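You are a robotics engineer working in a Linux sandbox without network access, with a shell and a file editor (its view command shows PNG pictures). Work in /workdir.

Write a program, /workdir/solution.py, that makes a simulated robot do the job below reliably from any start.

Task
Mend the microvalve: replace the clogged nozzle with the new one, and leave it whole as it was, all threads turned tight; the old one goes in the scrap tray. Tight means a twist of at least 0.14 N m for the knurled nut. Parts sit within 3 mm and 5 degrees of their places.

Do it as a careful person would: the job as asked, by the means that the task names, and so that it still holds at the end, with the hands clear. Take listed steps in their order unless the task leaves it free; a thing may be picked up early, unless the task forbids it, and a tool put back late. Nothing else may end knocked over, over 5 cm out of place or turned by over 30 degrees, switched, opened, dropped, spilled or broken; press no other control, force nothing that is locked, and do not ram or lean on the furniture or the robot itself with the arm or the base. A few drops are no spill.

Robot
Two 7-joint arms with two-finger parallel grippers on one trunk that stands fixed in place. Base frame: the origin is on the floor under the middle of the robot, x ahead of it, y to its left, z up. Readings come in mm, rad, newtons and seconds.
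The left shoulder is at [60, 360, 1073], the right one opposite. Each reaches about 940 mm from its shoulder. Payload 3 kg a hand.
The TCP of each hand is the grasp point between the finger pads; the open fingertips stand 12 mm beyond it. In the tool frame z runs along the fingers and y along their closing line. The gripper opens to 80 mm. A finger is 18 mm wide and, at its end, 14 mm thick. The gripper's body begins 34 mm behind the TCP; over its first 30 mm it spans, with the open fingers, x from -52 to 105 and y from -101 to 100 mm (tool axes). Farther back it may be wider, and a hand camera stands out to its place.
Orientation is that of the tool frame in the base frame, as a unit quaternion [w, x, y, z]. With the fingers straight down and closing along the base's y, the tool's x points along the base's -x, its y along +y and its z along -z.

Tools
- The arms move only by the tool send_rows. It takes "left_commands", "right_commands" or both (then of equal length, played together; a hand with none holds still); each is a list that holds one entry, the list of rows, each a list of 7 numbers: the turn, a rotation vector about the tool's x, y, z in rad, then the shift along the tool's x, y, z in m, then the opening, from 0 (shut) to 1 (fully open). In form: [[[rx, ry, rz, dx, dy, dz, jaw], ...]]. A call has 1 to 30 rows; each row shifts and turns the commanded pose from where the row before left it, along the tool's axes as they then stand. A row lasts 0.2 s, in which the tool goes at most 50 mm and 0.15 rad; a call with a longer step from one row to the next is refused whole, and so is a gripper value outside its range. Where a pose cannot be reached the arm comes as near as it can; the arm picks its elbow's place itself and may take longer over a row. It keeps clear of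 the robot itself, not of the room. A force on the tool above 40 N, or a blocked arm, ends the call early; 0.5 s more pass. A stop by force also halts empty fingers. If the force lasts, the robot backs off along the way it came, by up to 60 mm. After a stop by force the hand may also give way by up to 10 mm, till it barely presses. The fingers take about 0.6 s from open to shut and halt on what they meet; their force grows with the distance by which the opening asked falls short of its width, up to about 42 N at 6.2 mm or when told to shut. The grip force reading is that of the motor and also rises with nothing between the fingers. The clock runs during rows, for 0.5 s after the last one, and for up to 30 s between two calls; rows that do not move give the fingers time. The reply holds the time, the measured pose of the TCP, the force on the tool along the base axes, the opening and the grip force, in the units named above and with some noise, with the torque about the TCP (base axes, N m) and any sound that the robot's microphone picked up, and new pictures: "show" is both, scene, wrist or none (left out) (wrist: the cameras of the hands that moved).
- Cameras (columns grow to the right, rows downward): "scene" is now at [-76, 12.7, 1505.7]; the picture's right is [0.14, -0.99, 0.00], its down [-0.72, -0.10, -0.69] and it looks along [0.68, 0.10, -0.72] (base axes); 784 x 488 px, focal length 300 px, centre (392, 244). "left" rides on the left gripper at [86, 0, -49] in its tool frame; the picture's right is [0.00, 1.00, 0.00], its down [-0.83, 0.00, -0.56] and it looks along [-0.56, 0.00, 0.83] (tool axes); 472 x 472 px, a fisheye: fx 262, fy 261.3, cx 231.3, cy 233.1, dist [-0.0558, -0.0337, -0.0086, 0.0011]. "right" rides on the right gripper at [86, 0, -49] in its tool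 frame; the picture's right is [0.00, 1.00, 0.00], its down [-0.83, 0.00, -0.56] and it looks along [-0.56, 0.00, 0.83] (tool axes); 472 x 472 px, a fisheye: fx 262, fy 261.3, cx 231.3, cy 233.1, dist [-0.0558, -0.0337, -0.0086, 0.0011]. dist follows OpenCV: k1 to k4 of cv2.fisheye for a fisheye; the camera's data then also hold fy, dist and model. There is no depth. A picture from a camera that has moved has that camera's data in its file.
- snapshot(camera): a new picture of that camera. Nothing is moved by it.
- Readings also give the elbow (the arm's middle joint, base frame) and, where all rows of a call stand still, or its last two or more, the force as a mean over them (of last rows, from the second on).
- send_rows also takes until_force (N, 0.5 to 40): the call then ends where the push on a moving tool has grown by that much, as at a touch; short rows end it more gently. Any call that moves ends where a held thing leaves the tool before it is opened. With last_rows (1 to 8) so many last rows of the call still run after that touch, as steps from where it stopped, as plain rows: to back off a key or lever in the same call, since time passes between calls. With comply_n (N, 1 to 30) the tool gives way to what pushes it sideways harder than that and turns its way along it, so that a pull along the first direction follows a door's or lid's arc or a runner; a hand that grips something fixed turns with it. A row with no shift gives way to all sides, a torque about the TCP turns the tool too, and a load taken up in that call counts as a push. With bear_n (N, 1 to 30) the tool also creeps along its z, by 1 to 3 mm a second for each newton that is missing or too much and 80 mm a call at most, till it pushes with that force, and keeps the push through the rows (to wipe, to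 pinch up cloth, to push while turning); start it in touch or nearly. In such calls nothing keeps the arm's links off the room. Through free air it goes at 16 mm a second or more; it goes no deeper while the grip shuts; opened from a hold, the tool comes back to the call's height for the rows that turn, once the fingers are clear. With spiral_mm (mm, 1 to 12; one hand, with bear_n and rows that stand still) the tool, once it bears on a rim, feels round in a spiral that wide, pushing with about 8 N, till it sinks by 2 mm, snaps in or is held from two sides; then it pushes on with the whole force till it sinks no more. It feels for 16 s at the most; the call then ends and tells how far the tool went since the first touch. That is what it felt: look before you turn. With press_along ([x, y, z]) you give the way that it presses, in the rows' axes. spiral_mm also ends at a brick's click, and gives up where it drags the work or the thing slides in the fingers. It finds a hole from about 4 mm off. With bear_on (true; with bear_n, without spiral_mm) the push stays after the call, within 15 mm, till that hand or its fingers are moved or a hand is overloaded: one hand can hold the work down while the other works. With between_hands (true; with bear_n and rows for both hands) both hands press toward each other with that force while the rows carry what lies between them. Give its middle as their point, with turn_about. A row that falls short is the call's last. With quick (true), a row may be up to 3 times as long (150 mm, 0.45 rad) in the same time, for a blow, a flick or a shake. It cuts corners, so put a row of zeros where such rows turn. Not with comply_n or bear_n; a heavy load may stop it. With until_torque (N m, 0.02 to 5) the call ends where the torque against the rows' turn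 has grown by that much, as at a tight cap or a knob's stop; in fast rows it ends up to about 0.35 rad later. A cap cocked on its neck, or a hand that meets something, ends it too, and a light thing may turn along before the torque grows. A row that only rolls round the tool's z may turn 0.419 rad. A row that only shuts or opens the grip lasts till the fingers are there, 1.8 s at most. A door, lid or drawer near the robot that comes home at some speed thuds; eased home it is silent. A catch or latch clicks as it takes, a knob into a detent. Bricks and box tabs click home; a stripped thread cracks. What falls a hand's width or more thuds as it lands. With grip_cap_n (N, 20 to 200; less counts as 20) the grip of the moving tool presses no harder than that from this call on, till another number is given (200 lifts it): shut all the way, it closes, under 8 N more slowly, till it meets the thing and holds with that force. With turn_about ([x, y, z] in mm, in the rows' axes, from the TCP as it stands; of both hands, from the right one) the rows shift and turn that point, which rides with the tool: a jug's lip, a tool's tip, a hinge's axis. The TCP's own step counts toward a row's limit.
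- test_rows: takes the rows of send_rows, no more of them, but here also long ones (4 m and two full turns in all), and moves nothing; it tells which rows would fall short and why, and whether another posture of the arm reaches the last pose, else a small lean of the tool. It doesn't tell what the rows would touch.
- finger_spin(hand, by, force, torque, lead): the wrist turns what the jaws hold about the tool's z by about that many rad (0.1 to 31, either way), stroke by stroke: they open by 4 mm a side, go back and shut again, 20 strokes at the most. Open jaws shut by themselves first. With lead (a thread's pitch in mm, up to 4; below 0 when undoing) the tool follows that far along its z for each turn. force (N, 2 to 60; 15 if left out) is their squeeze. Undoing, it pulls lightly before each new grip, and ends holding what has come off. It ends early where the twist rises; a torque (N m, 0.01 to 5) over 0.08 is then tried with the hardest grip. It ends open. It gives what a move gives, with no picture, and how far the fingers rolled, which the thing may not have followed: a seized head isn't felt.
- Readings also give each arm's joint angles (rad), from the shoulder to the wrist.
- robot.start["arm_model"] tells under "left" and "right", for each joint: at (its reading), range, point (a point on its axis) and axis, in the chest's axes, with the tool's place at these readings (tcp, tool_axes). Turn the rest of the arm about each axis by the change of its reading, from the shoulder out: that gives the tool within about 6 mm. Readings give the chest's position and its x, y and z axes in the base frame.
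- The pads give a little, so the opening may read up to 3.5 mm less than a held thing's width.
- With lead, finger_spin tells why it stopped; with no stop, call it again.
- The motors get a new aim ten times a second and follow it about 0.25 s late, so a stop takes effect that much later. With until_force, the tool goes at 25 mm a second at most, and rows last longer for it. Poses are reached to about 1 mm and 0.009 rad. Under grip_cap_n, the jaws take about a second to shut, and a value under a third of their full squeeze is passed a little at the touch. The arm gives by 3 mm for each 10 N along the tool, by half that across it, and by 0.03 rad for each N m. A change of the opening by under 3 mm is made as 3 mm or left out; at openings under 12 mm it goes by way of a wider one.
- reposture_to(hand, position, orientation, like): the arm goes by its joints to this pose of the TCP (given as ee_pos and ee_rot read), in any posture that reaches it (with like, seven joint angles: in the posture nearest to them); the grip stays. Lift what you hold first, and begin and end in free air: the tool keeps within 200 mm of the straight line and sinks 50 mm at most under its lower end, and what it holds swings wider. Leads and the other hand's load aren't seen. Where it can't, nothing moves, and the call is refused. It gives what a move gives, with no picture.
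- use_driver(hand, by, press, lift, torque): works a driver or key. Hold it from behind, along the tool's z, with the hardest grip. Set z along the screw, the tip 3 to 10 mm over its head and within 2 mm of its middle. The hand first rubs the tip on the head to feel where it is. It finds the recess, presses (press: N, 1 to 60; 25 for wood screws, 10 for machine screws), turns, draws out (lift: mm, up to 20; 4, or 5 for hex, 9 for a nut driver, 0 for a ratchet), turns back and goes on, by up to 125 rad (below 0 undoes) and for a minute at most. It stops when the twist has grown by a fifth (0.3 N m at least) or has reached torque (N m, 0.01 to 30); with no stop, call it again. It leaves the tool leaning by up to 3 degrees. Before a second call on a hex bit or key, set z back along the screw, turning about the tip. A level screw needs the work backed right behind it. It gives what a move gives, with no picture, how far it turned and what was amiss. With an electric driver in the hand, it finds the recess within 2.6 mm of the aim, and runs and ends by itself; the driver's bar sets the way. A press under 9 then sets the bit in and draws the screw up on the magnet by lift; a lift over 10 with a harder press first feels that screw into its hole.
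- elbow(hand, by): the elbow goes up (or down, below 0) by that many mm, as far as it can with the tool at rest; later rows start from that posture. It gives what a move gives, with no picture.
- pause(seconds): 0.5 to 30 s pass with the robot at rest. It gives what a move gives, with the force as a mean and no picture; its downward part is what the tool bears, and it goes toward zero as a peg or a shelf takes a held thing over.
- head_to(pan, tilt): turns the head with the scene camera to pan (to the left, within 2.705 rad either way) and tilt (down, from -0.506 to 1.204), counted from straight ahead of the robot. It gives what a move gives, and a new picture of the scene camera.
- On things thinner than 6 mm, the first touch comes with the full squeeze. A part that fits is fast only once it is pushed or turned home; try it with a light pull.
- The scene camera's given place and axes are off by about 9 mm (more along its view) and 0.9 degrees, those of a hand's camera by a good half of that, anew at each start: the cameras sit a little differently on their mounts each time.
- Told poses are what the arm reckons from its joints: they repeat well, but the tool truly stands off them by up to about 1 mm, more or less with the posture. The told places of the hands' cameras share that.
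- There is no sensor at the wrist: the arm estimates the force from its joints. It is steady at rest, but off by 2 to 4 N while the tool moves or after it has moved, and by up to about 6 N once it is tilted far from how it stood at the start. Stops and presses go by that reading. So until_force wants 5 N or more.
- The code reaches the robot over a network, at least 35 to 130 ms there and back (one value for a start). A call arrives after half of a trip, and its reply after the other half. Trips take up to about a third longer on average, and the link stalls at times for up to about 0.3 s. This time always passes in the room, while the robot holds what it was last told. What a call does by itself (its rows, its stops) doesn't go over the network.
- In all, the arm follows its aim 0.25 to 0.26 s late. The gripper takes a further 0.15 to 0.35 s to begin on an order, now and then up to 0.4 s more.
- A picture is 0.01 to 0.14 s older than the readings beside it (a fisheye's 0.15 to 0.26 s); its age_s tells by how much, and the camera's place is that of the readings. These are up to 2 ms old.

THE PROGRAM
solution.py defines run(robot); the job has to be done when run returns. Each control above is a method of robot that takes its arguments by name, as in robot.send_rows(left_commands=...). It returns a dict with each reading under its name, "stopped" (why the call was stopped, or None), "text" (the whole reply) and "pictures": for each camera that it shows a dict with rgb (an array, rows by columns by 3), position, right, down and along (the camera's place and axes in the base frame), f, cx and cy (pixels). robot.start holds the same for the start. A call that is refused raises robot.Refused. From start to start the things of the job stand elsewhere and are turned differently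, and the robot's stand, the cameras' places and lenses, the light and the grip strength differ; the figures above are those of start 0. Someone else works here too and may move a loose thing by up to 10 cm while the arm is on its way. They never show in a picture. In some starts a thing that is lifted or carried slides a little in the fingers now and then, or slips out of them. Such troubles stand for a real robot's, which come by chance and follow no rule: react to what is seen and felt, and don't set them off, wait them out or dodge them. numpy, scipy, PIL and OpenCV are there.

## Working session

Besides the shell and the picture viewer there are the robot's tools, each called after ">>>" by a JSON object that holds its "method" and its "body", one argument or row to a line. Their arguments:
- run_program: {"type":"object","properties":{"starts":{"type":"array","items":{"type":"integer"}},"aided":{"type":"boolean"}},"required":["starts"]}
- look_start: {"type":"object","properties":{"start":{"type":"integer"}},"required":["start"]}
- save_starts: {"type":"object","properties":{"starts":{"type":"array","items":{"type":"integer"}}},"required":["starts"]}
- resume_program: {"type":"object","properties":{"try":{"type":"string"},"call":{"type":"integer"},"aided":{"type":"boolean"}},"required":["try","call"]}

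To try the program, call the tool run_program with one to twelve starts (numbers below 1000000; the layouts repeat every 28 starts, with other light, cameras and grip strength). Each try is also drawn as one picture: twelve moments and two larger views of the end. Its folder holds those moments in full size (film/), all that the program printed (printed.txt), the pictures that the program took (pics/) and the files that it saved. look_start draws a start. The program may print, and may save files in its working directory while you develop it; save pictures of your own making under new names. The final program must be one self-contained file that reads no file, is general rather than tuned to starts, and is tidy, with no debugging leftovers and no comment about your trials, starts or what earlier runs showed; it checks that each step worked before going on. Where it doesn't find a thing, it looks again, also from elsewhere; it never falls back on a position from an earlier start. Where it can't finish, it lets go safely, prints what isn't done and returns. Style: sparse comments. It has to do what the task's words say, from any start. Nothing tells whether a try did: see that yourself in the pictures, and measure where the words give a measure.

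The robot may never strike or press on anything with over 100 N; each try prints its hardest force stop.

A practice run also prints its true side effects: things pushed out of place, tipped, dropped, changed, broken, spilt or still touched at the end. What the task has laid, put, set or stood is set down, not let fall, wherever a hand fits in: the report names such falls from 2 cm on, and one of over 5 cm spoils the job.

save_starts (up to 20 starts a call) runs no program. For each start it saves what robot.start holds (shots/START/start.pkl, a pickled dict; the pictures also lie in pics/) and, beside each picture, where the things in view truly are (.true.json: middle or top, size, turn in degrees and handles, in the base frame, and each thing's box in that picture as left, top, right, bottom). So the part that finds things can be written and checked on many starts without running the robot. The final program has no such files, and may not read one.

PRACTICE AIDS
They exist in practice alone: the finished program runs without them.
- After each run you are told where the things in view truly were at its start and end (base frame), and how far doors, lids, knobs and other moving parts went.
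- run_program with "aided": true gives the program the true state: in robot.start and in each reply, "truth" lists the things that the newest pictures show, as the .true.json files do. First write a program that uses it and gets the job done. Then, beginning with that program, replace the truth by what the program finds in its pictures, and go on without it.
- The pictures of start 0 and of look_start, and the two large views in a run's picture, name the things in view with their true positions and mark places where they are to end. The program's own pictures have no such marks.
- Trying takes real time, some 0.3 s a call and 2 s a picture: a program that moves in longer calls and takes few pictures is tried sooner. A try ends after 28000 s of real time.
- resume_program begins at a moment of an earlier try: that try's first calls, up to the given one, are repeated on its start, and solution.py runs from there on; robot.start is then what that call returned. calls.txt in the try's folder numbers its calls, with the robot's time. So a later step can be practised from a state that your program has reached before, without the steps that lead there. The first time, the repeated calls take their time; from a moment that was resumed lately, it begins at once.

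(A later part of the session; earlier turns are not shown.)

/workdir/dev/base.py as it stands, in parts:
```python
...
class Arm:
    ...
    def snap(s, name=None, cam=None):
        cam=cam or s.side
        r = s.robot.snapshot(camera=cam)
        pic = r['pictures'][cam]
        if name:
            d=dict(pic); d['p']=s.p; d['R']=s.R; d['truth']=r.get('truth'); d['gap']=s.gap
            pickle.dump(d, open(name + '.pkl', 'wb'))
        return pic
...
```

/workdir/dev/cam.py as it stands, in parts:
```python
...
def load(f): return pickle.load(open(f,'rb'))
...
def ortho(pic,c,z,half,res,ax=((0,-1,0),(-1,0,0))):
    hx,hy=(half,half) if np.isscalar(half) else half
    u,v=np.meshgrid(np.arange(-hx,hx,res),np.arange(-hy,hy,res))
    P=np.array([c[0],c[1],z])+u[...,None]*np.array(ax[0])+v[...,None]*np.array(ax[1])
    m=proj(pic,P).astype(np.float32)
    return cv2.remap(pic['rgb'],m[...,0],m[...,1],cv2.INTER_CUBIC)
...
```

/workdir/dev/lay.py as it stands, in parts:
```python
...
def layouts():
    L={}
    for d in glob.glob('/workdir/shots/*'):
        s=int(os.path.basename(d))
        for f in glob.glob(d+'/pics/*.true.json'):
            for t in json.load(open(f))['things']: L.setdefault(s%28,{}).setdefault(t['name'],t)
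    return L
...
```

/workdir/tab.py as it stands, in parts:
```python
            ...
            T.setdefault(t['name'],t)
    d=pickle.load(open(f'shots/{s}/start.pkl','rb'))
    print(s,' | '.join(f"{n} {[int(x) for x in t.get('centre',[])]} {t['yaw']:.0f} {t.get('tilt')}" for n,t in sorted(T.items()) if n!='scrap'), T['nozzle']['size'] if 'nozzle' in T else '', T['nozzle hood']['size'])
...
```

```bash
cd /workdir; cat dev/mont.py dev/lay.py; python3 dev/lay.py | head -70; cat shots/24/pics/000_scene.true.json | head -c 3000
```

```text
import sys,pickle,numpy as np,cv2
from PIL import Image
# usage: mont.py out scale cols files...  (env CROP=x0,y0,x1,y1)
import os
out,sc,cols=sys.argv[1],float(sys.argv[2]),int(sys.argv[3])
ims=[]
for f in sys.argv[4:]:
    a=pickle.load(open(f,'rb'))['rgb'] if f.endswith('pkl') else np.array(Image.open(f).convert('RGB'))
    if os.environ.get('CROP'):
        x0,y0,x1,y1=map(int,os.environ['CROP'].split(',')); a=a[y0:y1,x0:x1]
    if os.environ.get('FLIP'): a=a[::-1,::-1]
    if os.environ.get('GAM'): a=(255*(a/255.)**float(os.environ['GAM'])).astype(np.uint8)
    a=cv2.resize(np.ascontiguousarray(a),None,fx=sc,fy=sc,interpolation=cv2.INTER_CUBIC)
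    cv2.putText(a,'/'.join(f.split('/')[-2:])[-34:],(4,14),0,0.5,(255,0,255),1)
    ims.append(a)
H=max(i.shape[0] for i in ims);W=max(i.shape[1] for i in ims)
ims=[np.pad(i,((0,H-i.shape[0]),(0,W-i.shape[1]),(0,0))) for i in ims]
while len(ims)%cols: ims.append(np.zeros_like(ims[0]))
Image.fromarray(np.vstack([np.hstack(ims[i:i+cols]) for i in range(0,len(ims),cols)])).save(out)
import json,glob,numpy as np,os
def layouts():
    L={}
    for d in glob.glob('/workdir/shots/*'):
        s=int(os.path.basename(d))
        for f in glob.glob(d+'/pics/*.true.json'):
            for t in json.load(open(f))['things']: L.setdefault(s%28,{}).setdefault(t['name'],t)
    return L
if __name__=='__main__':
    L=layouts()
    for s in range(28):
        T=L[s]; h=T['nozzle hood']; a=np.radians(h['yaw']); u=np.array([np.cos(a),np.sin(a)]); v=np.array([-u[1],u[0]])
        def f(n):
            if n not in T: return n+' ?'
            t=T[n]; d=np.array(t['centre'][:2])-h['centre'][:2]
            return f"{n[:7]} ({d@u:5.0f},{d@v:5.0f},{t['centre'][2]:.0f}) y{(t['yaw']-h['yaw']+180)%360-180:5.0f} t{t['tilt']:3d}"
        c=np.array(h['centre'][:2])
        print(f"{s:2d}",h['centre'][:2],h['yaw'],'dR %.0f dL %.0f'%(np.linalg.norm(c-[60,-360]),np.linalg.norm(c-[60,360])),f('nozzle'),f('scrap tray'),f('leaflet'),sep=' | ')
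 0 | [624.0, 186.0] | -45.0 | dR 785 dL 590 | nozzle (  202,  -19,734) y  -36 t  0 | scrap t (  134, -112,731) y  102 t  0 | leaflet (   52,  250,853) y   -2 t  0
 1 | [660.0, 9.0] | -45.0 | dR 704 dL 695 | nozzle (  -41,  -72,728) y -150 t 90 | scrap t (  116, -122,731) y  156 t  0 | leaflet (  -93,  200,853) y    0 t  0
 2 | [624.0, 45.0] | -45.0 | dR 694 dL 646 | nozzle (   -5,   71,728) y  -58 t 90 | scrap t (   99, -143,731) y   37 t  0 | leaflet (   90,  202,853) y   -2 t  0
 3 | [660.0, 151.0] | -45.0 | dR 788 dL 635 | nozzle (  117,   98,734) y -104 t  0 | scrap t (  104, -127,731) y   57 t  0 | leaflet (  -56,  254,853) y  -10 t  0
 4 | [624.0, 45.0] | -45.0 | dR 694 dL 646 | nozzle (  -93,  -76,737) y   33 t 22 | scrap t (  175,  -83,731) y  -24 t  0 | leaflet (   95,  230,853) y    1 t  0
 5 | [473.0, -310.0] | -90.0 | dR 416 dL 787 | nozzle (   92,  101,734) y   53 t  0 | scrap t (  165, -118,731) y  110 t  0 | leaflet (   93,  283,853) y  -17 t  0
 6 | [660.0, 80.0] | -45.0 | dR 744 dL 662 | nozzle (  261,  -67,734) y  -24 t  0 | scrap t (  115, -112,731) y  -65 t  0 | leaflet (   38,  236,853) y    4 t  0
 7 | [660.0, 9.0] | -45.0 | dR 704 dL 695 | nozzle (  293,    7,734) y  -76 t  0 | scrap tray ? | leaflet (  -61,  269,853) y  -16 t  0
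 8 | [523.0, 140.0] | -90.0 | dR 681 dL 513 | nozzle (  277,  -43,734) y   17 t  0 | scrap t (  201, -135,731) y -102 t  0 | leaflet (   28,  252,853) y   -6 t  0
 9 | [660.0, 9.0] | -45.0 | dR 704 dL 695 | nozzle (  180,  102,734) y   72 t  0 | scrap t (  141, -112,731) y -123 t  0 | leaflet (  -89,  253,853) y   14 t  0
10 | [660.0, 80.0] | -45.0 | dR 744 dL 662 | nozzle (   66,   82,734) y  -38 t  0 | scrap t (  134, -117,731) y   11 t  0 | leaflet (  -58,  272,853) y   -7 t  0
11 | [660.0, 80.0] | -45.0 | dR 744 dL 662 | nozzle (  -80,   15,734) y -122 t  0 | scrap t (   98, -107,731) y   22 t  0 | leaflet (   55,  246,853) y   -3 t  0
12 | [624.0, 186.0] | -45.0 | dR 785 dL 590 | nozzle (    5,   73,734) y  174 t  0 | scrap t (  102, -139,731) y -138 t  0 | leaflet ?
13 | [660.0, 9.0] | -45.0 | dR 704 dL 695 | nozzle (  119,  -18,734) y  171 t  0 | scrap t (   81, -153,731) y   15 t  0 | leaflet (  -35,  228,853) y    0 t  0
14 | [695.0, 115.0] | -45.0 | dR 793 dL 681 | nozzle ( -151,   16,740) y  -32 t  0 | scrap t (  110, -163,731) y   -8 t  0 | leaflet (  -79,  232,853) y   -8 t  0
15 | [660.0, 9.0] | -45.0 | dR 704 dL 695 | nozzle (   16, -172,734) y  107 t  0 | scrap t (  134,  -89,731) y   32 t  0 | leaflet (   57,  228,853) y  -10 t  0
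16 | [589.0, 80.0] | -45.0 | dR 688 dL 599 | nozzle (  159,   63,740) y -144 t  0 | scrap t (   93, -134,731) y   16 t  0 | leaflet (  -76,  250,853) y   -3 t  0
17 | [473.0, 90.0] | -90.0 | dR 611 dL 493 | nozzle (   48,  -76,734) y  174 t  0 | scrap t (  186,  -88,731) y   22 t  0 | leaflet (  105,  252,853) y  -13 t  0
18 | [660.0, 80.0] | -45.0 | dR 744 dL 662 | nozzle (    0,  120,734) y   36 t  0 | scrap t (  135,  -74,731) y -113 t  0 | leaflet (   -5,  278,853) y    9 t  0
19 | [660.0, 9.0] | -45.0 | dR 704 dL 695 | nozzle (   13,  100,734) y  100 t  0 | scrap t (  137,  -93,731) y  155 t  0 | leaflet (   81,  248,853) y   -5 t  0
20 | [523.0, 40.0] | -90.0 | dR 612 dL 563 | nozzle (  -81,  -57,728) y  -75 t 90 | scrap t (  157, -134,731) y   21 t  0 | leaflet (   38,  200,853) y   -7 t  0
21 | [766.0, 45.0] | -45.0 | dR 814 dL 773 | nozzle (  -81,  -42,730) y  -74 t 85 | scrap t (  183,  -93,731) y   16 t  0 | leaflet (   69,  279,853) y  -10 t  0
22 | [523.0, 40.0] | -90.0 | dR 612 dL 563 | nozzle (   79,   85,734) y   96 t  0 | scrap t (  195,  -88,731) y  -34 t  0 | leaflet (   42,  246,853) y   -1 t  0
23 | [624.0, 45.0] | -45.0 | dR 694 dL 646 | nozzle (  117,  130,734) y    0 t  0 | scrap t (   54, -162,731) y   -2 t  0 | leaflet ?
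24 | [523.0, 40.0] | -90.0 | dR 612 dL 563 | nozzle (   11,  122,734) y  -16 t  0 | scrap t (  155, -131,731) y   61 t  0 | leaflet (  -48,  275,853) y    0 t  0
25 | [589.0, 80.0] | -45.0 | dR 688 dL 599 | nozzle (   51,  -95,734) y  -30 t  0 | scrap t (  153,  -89,731) y   86 t  0 | leaflet (   29,  241,853) y    9 t  0
26 | [695.0, 45.0] | -45.0 | dR 753 dL 709 | nozzle (  -69,   29,742) y   74 t  0 | scrap t (  -11, -127,731) y    6 t  0 | leaflet (  -24,  263,853) y  -20 t  0
27 | [660.0, 80.0] | -45.0 | dR 744 dL 662 | nozzle (  279,    8,734) y   95 t  0 | scrap t (  133,  -93,731) y  147 t  0 | leaflet ?
{"time_s": 0.0, "things": [{"name": "nozzle", "centre": [645.0, 29.0, 734.0], "size": [17.0, 20.0, 29.0], "yaw": -106.0, "tilt": 0, "foot_top_z": [720.0, 749.0], "box": [406, 186, 412, 195]}, {"name": "nozzle hood", "centre": [523.0, 40.0, 802.0], "size": [90.0, 34.0, 48.0], "yaw": -90.0, "tilt": 0, "foot_top_z": [778.0, 826.0], "box": [386, 194, 420, 216]}, {"name": "scrap", "top": [392.0, -115.0, 724.0], "size": [104.0, 84.0], "yaw": -29.0}, {"name": "scrap tray", "centre": [392.0, -115.0, 731.0], "size": [110.0, 90.0, 22.0], "yaw": -29.0, "tilt": 0, "foot_top_z": [720.0, 742.0], "box": [433, 240, 481, 287]}, {"name": "leaflet", "centre": [798.0, 88.0, 853.0], "size": [420.0, 193.0, 265.0], "yaw": -90.0, "tilt": 0, "foot_top_z": [720.0, 985.0], "box": [324, 73, 470, 182]}]}
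```

```bash
cd /workdir; ls runs/004_start24 runs/005_start24 runs/010_start24 runs/011_start24 runs/013_start24 runs/014_start24 runs/016_start24; FLIP=1 python3 dev/mont.py a.png 1 4 runs/004_start24/l[0-7].pkl
```

```text
runs/004_start24:
calls.txt
film
film.png
l0.pkl
l1.pkl
l2.pkl
l3.pkl
l4.pkl
l5.pkl
l6.pkl
l7.pkl
p0.pkl
p1.pkl
pics
printed.txt
q0.pkl
q1.pkl
solution.py
v-45.pkl
v-90.pkl
v0.pkl
v45.pkl
v90.pkl

runs/005_start24:
calls.txt
film
film.png
h0.pkl
h1.pkl
h2.pkl
h3.pkl
h4.pkl
pics
printed.txt
s0.pkl
s1.pkl
solution.py
v-45.pkl
v0.pkl
v45.pkl
v90.pkl

runs/010_start24:
a0.pkl
a1.pkl
b0.pkl
b1.pkl
b2.pkl
c0.pkl
c1.pkl
c2.pkl
calls.txt
d0.pkl
d1.pkl
film
film.png
n10a.pkl
n10b.pkl
n10c.pkl
n10d.pkl
n70a.pkl
n70b.pkl
n70c.pkl
n70d.pkl
pics
printed.txt
solution.py

runs/011_start24:
calls.txt
d0.pkl
d1.pkl
e0.pkl
e1.pkl
f0.pkl
f1.pkl
f2.pkl
f3.pkl
film
film.png
g0.pkl
g1.pkl
g2.pkl
pics
printed.txt
solution.py
t0.pkl

runs/013_start24:
calls.txt
film
film.png
p0.pkl
p1.pkl
p2.pkl
pics
printed.txt
solution.py
z0.pkl
z1.pkl
z2.pkl
z3.pkl

runs/014_start24:
calls.txt
film
film.png
h0.pkl
h1.pkl
n00.pkl
n01.pkl
n02.pkl
n03.pkl
n10.pkl
n11.pkl
n12.pkl
n13.pkl
pics
printed.txt
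solution.py

runs/016_start24:
calls.txt
film
film.png
h2.pkl
h3.pkl
pics
printed.txt
solution.py
```

View /workdir/a.png

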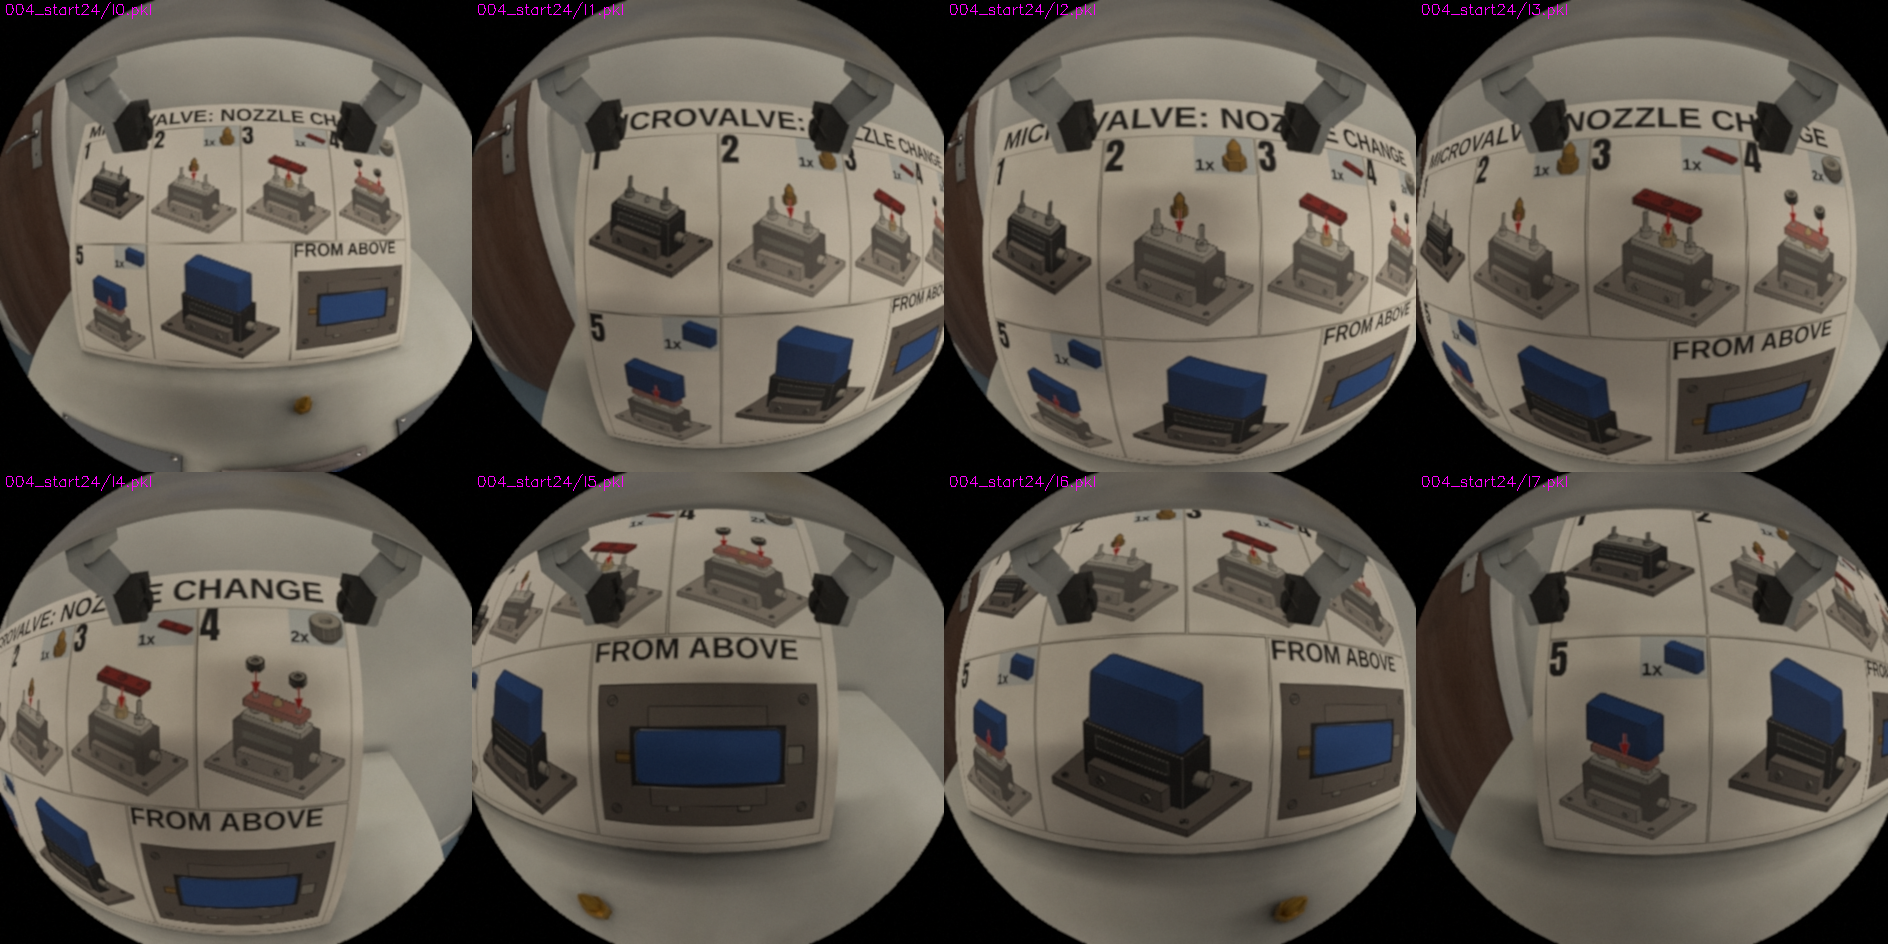

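View /workdir/start0/pics/000_scene.png

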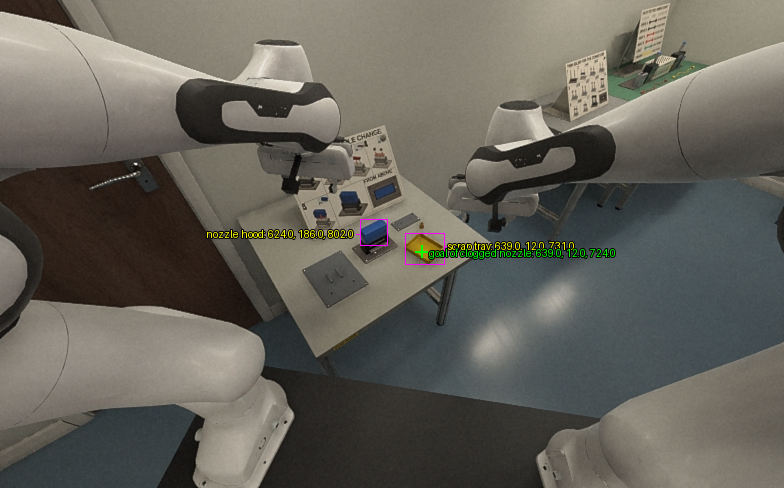

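```bash
cd /workdir; FLIP=1 GAM=.8 python3 dev/mont.py a.png 1 4 runs/004_start24/v-90.pkl runs/004_start24/v0.pkl runs/004_start24/v45.pkl runs/004_start24/v90.pkl runs/004_start24/p0.pkl runs/004_start24/q0.pkl runs/005_start24/v0.pkl runs/005_start24/v90.pkl runs/005_start24/h[0-3].pkl; python3 -c "
import pickle,glob,numpy as np
np.set_printoptions(precision=1,suppress=True)
for f in sorted(glob.glob('runs/00[45]*/[vpqh]*.pkl')):
    d=pickle.load(open(f,'rb')); print(f,np.array(d['position']),d['p'],np.array(d['along']).round(2))
"
```

```text
runs/004_start24/p0.pkl [437.8 251.  929. ] [524.2 250.3 881.1] [ 0.6 -0.  -0.8]
runs/004_start24/p1.pkl [436.3 250.4 837.8] [522.8 250.2 790.2] [ 0.6  0.  -0.8]
runs/004_start24/q0.pkl [ 457.6 -120.   927.2] [ 544.2 -120.6  879.3] [ 0.6  0.  -0.8]
runs/004_start24/q1.pkl [ 456.2 -119.1  838.5] [ 542.3 -119.8  790.1] [ 0.6 -0.  -0.8]
runs/004_start24/v-45.pkl [462.2 101.7 928.5] [523.1  40.4 880.5] [ 0.4 -0.4 -0.8]
runs/004_start24/v-90.pkl [522.5 126.6 927.8] [522.8  39.4 879.4] [ 0.  -0.6 -0.8]
runs/004_start24/v0.pkl [436.6  39.6 927.8] [522.1  40.6 880.5] [ 0.6  0.  -0.8]
runs/004_start24/v45.pkl [462.  -21.9 927.6] [523.2  38.4 879.3] [ 0.4  0.4 -0.8]
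runs/004_start24/v90.pkl [522.6 -45.  928.7] [523.   40.6 880.3] [ 0.   0.6 -0.8]
runs/005_start24/h0.pkl [523.  -45.7 860.7] [523.4  40.2 812.7] [-0.   0.6 -0.8]
runs/005_start24/h1.pkl [522.4 -45.8 860.6] [522.1  39.8 812.5] [-0.   0.6 -0.8]
runs/005_start24/h2.pkl [524.2 -46.2 873.2] [524.3  39.6 825.3] [-0.   0.6 -0.8]
runs/005_start24/h3.pkl [522.6 -45.1 927.7] [522.7  40.7 879.7] [-0.   0.6 -0.8]
runs/005_start24/h4.pkl [560.5 134.8 808.3] [560.8 220.3 760.5] [ 0.   0.6 -0.8]
runs/005_start24/v-45.pkl [462.  101.2 883.2] [523.7  40.1 835. ] [ 0.4 -0.4 -0.8]
runs/005_start24/v0.pkl [436.7  40.1 883.4] [522.6  40.3 835. ] [ 0.6  0.  -0.8]
runs/005_start24/v45.pkl [460.9 -20.  883. ] [522.6  40.1 835.4] [ 0.4  0.4 -0.8]
runs/005_start24/v90.pkl [523.4 -46.7 882.4] [523.7  38.9 834.4] [-0.   0.6 -0.8]
```

View /workdir/a.png

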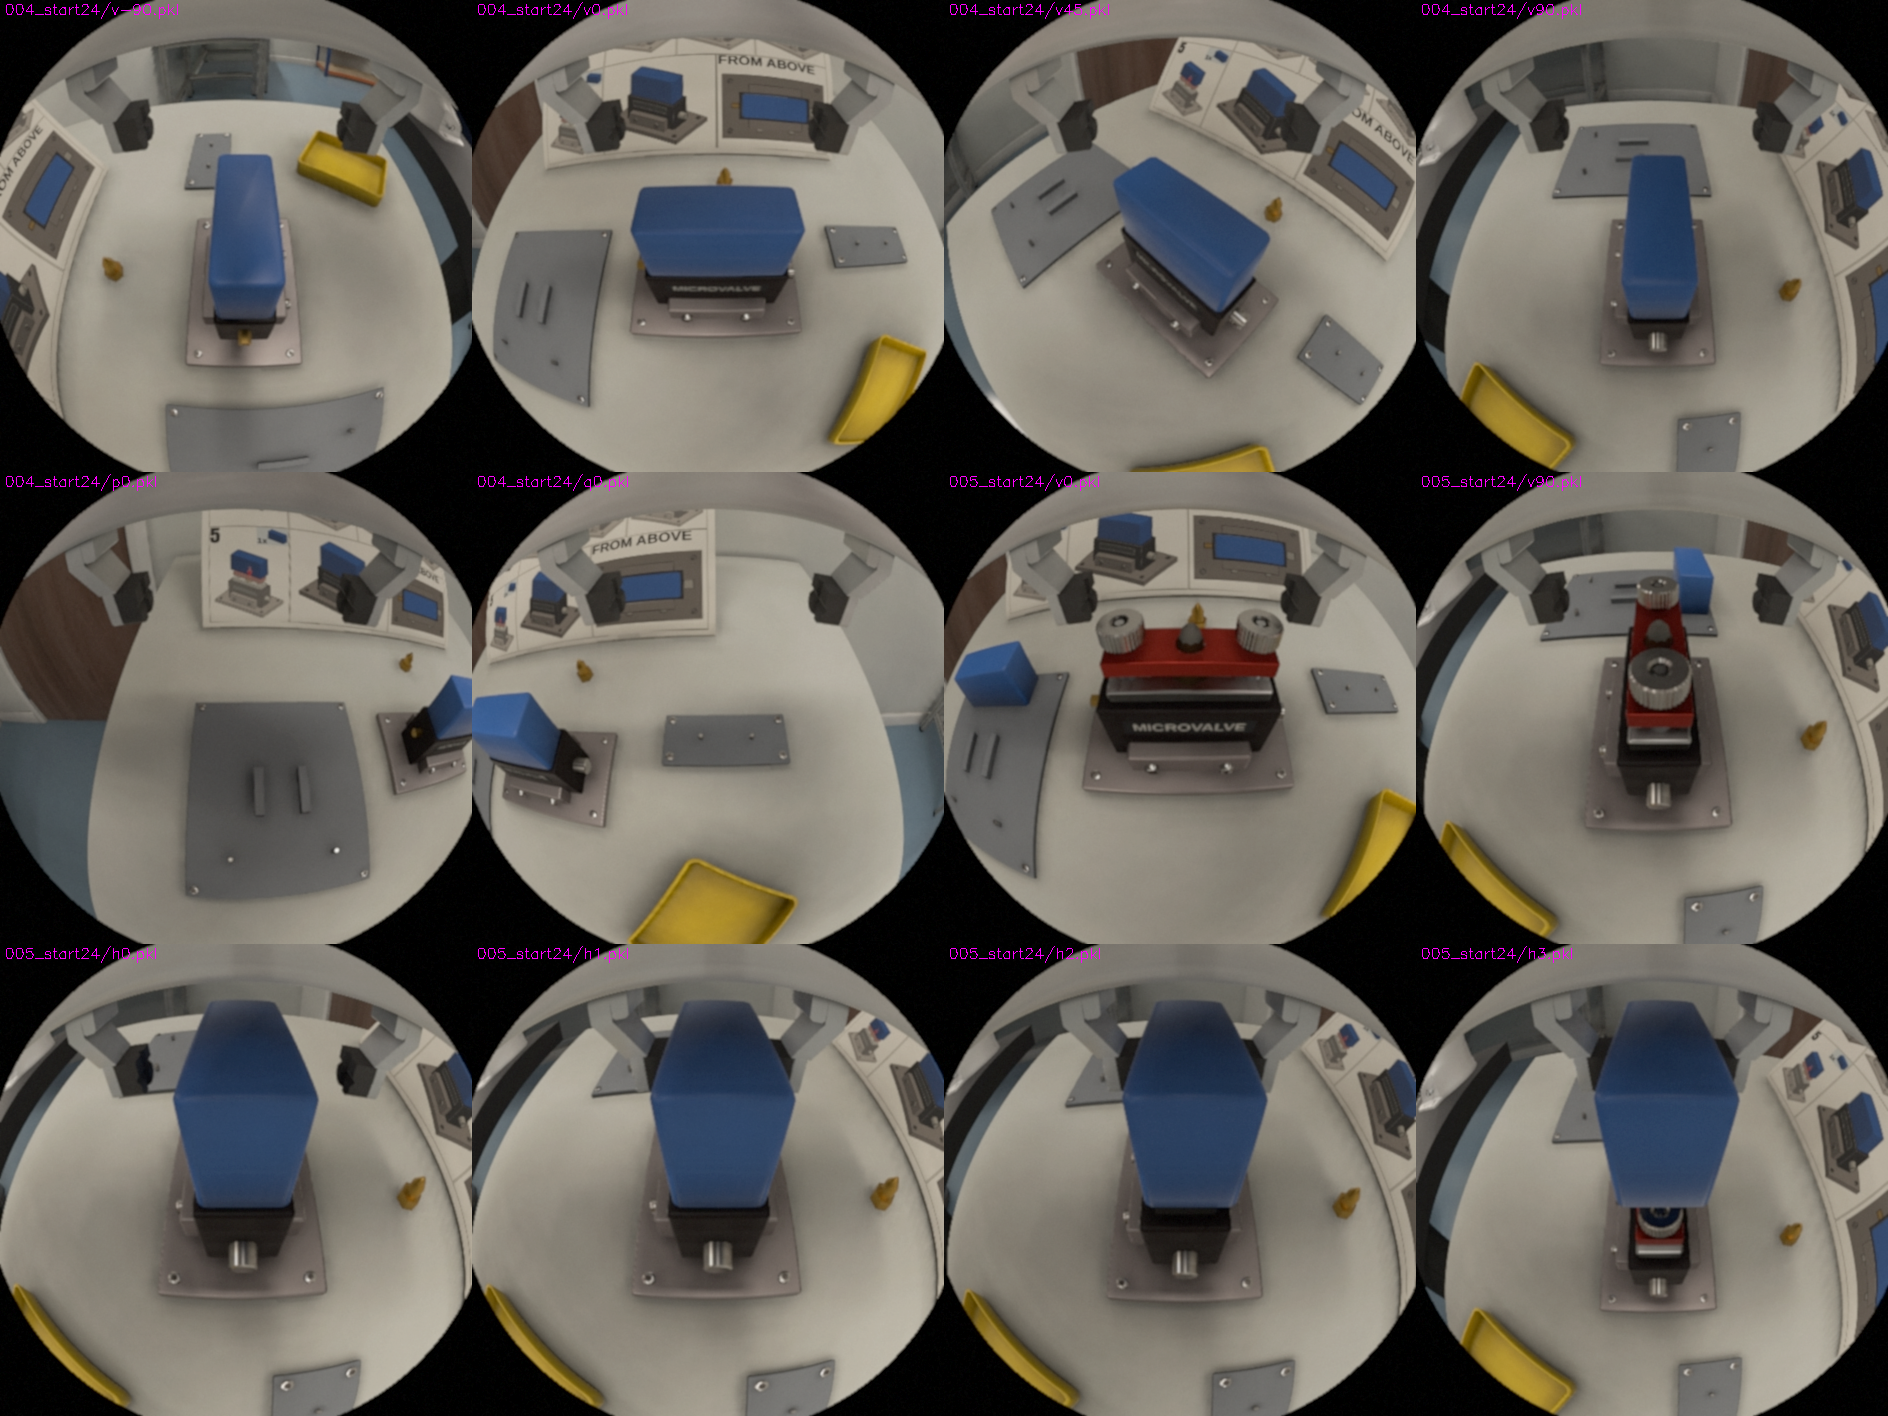

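```bash
cd /workdir; FLIP=1 GAM=.8 python3 dev/mont.py a.png 1 4 runs/010_start24/{a0,b0,c0,n10a}.pkl runs/011_start24/{d1,e0,g0,t0}.pkl runs/013_start24/{z1,p1}.pkl runs/014_start24/{n01,n11}.pkl; python3 -c "
import pickle,glob,numpy as np
np.set_printoptions(precision=1,suppress=True)
for f in sorted(glob.glob('runs/01[0134]*/*.pkl')):
    d=pickle.load(open(f,'rb')); print(f[5:8],f.split('/')[-1],d['p'],np.array(d['along']).round(2),d.get('gap'),end=' | ')
"
```

```text
010 a0.pkl [522.8  40.8 835.7] [-0.   0.6 -0.8] 79.6 | 010 a1.pkl [523.   39.5 834.1] [ 0.6  0.  -0.8] 79.6 | 010 b0.pkl [522.5  40.1 803.8] [ 0.   0.6 -0.8] 23.8 | 010 b1.pkl [521.9  40.4 834.3] [ 0.   0.6 -0.8] 23.8 | 010 b2.pkl [496.3 220.3 741.7] [ 0.   0.6 -0.8] 23.8 | 010 c0.pkl [523.4  39.9 830.6] [-0.   0.6 -0.8] 79.6 | 010 c1.pkl [523.9  39.6 829.3] [ 0.6  0.  -0.8] 79.6 | 010 c2.pkl [529.6  39.5 832. ] [ 0.9  0.  -0.3] 79.6 | 010 d0.pkl [526.   42.4 814.7] [ 0.5  0.3 -0.8] 10.8 | 010 d1.pkl [523.9  40.3 808.3] [ 0.5  0.3 -0.8] 10.8 | 010 n10a.pkl [522.9   9.8 825.9] [-0.   0.6 -0.8] 20.5 | 010 n10b.pkl [523.6   9.6 845.3] [ 0.   0.6 -0.8] 20.5 | 010 n10c.pkl [469.8 179.6 741.2] [ 0.   0.6 -0.8] 20.5 | 010 n10d.pkl [470.2 179.7 741.2] [ 0.   0.6 -0.8] 32.4 | 010 n70a.pkl [522.5  69.8 825.4] [ 0.   0.6 -0.8] 20.5 | 010 n70b.pkl [523.9  69.2 845.1] [ 0.   0.6 -0.8] 20.5 | 010 n70c.pkl [470.  260.6 740.4] [ 0.   0.6 -0.8] 20.5 | 010 n70d.pkl [469.6 260.5 740.5] [ 0.   0.6 -0.8] 31.3 | 011 d0.pkl [523.3  40.6 799.9] [ 0.3  0.5 -0.8] 16.2 | 011 d1.pkl [523.1  39.6 820.7] [ 0.3  0.5 -0.8] 16.2 | 011 e0.pkl [523.4  40.  829.8] [ 0.6  0.  -0.8] 79.9 | 011 e1.pkl [529.3  40.1 828.7] [ 0.9 -0.  -0.3] 79.9 | 011 f0.pkl [ 481.6   97.8 1003.2] [ 0.1 -1.   0. ] 79.9 | 011 f1.pkl [ 481.6   97.8 1003.2] [ 0.1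 -1.   0. ] 79.9 | 011 f2.pkl [ 478.   104.3 1001.9] [ 0.1 -1.  -0. ] 79.9 | 011 f3.pkl [ 478.   104.3 1001.9] [ 0.1 -1.  -0. ] 79.9 | 011 g0.pkl [645.1  29.1 739.7] [ 0.3  0.5 -0.8] 32.4 | 011 g1.pkl [645.8  29.9 752.5] [ 0.2  0.5 -0.8] 32.0 | 011 g2.pkl [645.1  29.3 734.7] [ 0.5  0.2 -0.8] 32.0 | 011 t0.pkl [ 393.7 -116.4  739.3] [ 0.3  0.5 -0.8] 32.0 | 013 p0.pkl [497.4 219.3 743.3] [-0.   0.6 -0.8] 23.4 | 013 p1.pkl [522.4  41.4 851.4] [ 0.   0.6 -0.8] 23.4 | 013 p2.pkl [521.8  39.8 804.9] [-0.   0.6 -0.8] 23.4 | 013 z0.pkl [644.7  29.3 733.6] [ 0.5 -0.1 -0.8] 16.2 | 013 z1.pkl [522.6  39.6 850.2] [ 0.3  0.5 -0.8] 16.2 | 013 z2.pkl [522.8  40.6 799.4] [ 0.3  0.5 -0.8] 16.2 | 013 z3.pkl [522.8  40.6 799.4] [ 0.3  0.5 -0.8] 24.5 | 014 h0.pkl [561.5 219.8 760.9] [-0.   0.6 -0.8] 33.8 | 014 h1.pkl [523.4  41.6 880.2] [-0.   0.6 -0.8] 33.8 | 014 n00.pkl [471.4 179.5 740.6] [ 0.   0.6 -0.8] 20.5 | 014 n01.pkl [522.6  10.1 849.7] [-0.4  0.4 -0.8] 20.5 | 014 n02.pkl [526.7   7.4 836.8] [-0.4  0.4 -0.8] 0.0 | 014 n03.pkl [526.8   7.1 836.7] [-0.4  0.4 -0.8] 25.9 | 014 n10.pkl [469.3 261.4 742.1] [-0.   0.6 -0.8] 20.5 | 014 n11.pkl [523.1  70.  850.7] [-0.4  0.4 -0.8] 20.2 | 014 n12.pkl [523.   70.7 836. ] [-0.4  0.4 -0.8] 20.2 | 014 n13.pkl [523.1  69.6 836. ] [-0.4  0.4 -0.8] 26.3 | 
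```

View /workdir/a.png

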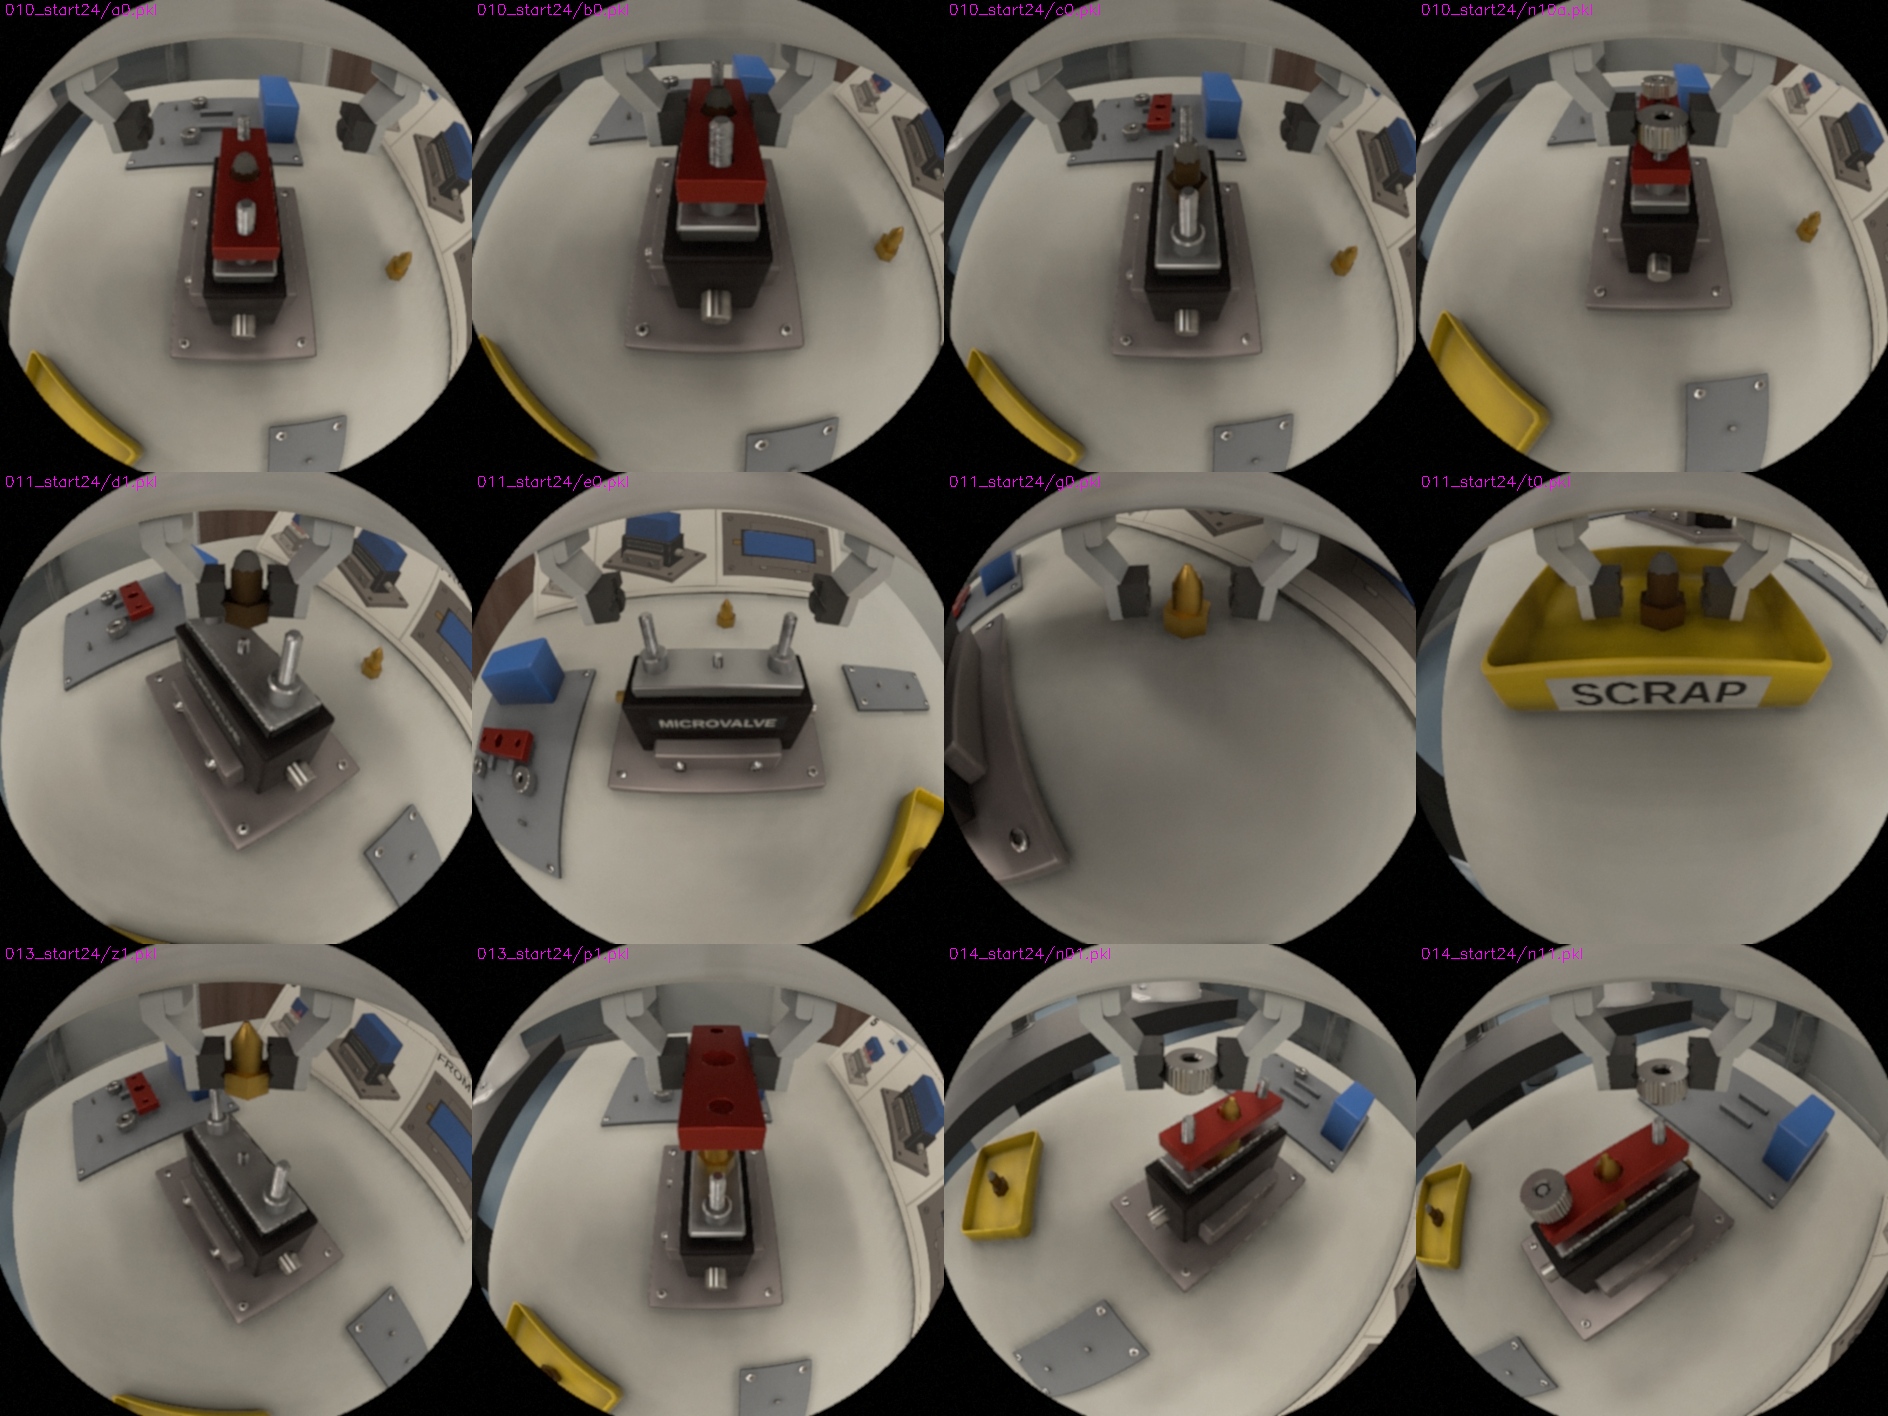

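```bash
cd /workdir; cat > t.py <<'E'
import sys; sys.path.insert(0,'dev')
from cam import *; from lay import layouts
L=layouts(); ims=[]
for s in range(28):
    h=L[s]['nozzle hood']; a=np.radians(h['yaw']); u=np.array([np.cos(a),np.sin(a),0]); v=np.array([-u[1],u[0],0])
    best=None
    st=load(f'shots/{s}/start.pkl')
    im=ortho(st['pictures']['scene'],h['centre'],720,(480,400),3,ax=(u,-v))
    for x in range(-400,401,100): cv2.line(im,((x+480)//3,0),((x+480)//3,6),(255,0,255),1)
    for y in range(-300,301,100): cv2.line(im,(0,(400-y)//3),(6,(400-y)//3),(255,0,255),1)
    def R(u0,u1,v0,v1): cv2.rectangle(im,((u0+480)//3,(400-v1)//3),((u1+480)//3,(400-v0)//3),(0,255,0),1)
    R(-255,-105,-118,62);R(115,225,15,65);R(-300,300,-200,200)
    cv2.putText(im,str(s),(10,20),0,.6,(255,0,0),2); ims.append(im)
ims+= [ims[0]*0]*2
Image.fromarray(np.vstack([np.hstack(ims[i:i+6]) for i in range(0,30,6)])).save('a.png')
E
python3 t.py; python3 -c "
import pickle
s=pickle.load(open('/workdir/shots/0/start.pkl','rb'))
print({k:v for k,v in s['pictures']['left'].items() if k!='rgb'}); print(s['arm_model']['left']); print([k for k in s])
import cv2; print(cv2.__version__)"
```

```text
{'position': array([ 369. ,  280. , 1148.5]), 'right': array([-1.4e-03,  1.0e+00, -2.0e-04]), 'down': array([0.8285, 0.0012, 0.56  ]), 'along': array([ 5.600e-01,  5.000e-04, -8.285e-01]), 'f': 262.0, 'cx': 231.3, 'cy': 233.1, 'fy': 261.3, 'dist': array([-0.0558, -0.0337, -0.0086,  0.0011]), 'model': 'fisheye', 'age_s': 0.236}
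{'at': [0.08168, -0.4681, 0.10524, 2.4658, 0.05358, 1.14319, 0.15499], 'range': [[-2.86234, 2.86234], [-1.72788, 1.72788], [-2.86234, 2.86234], [0.10472, 3.03687], [-2.86234, 2.86234], [-0.57596, 3.12414], [-3.64774, 2.07694]], 'point': [[60.0, 360.0, 0.0], [60.0, 360.0, 0.0], [-82.1, 371.6, 282.0], [-9.8, 357.0, 319.0], [368.5, 294.0, 234.3], [368.5, 294.0, 234.3], [455.3, 280.4, 127.2]], 'axis': [[0.0, 0.0, -1.0], [0.0815, 0.9967, 0.0], [0.4497, -0.0368, -0.8924], [0.1745, 0.9835, 0.0474], [-0.8988, 0.1395, 0.4157], [0.1527, 0.9883, -0.0013], [0.0013, 0.0011, 1.0]], 'slides': [False, False, False, False, False, False, False], 'tcp': [455.2, 280.3, 27.2], 'tool_axes': [[-1.0, -0.0016, 0.0013], [-0.0016, 1.0, -0.0011], [-0.0013, -0.0011, -1.0]]}
['stopped', 'text', 'time', 'left_ee_pos', 'left_ee_rot', 'left_force', 'left_wrist_torque', 'left_finger_gap', 'left_gripper_force', 'left_joint angles', 'left_elbow', 'right_ee_pos', 'right_ee_rot', 'right_force', 'right_wrist_torque', 'right_finger_gap', 'right_gripper_force', 'right_joint angles', 'right_elbow', 'chest position', 'chest axes', 'head pan, tilt', 'pictures', 'arm_model']
4.12.0
```

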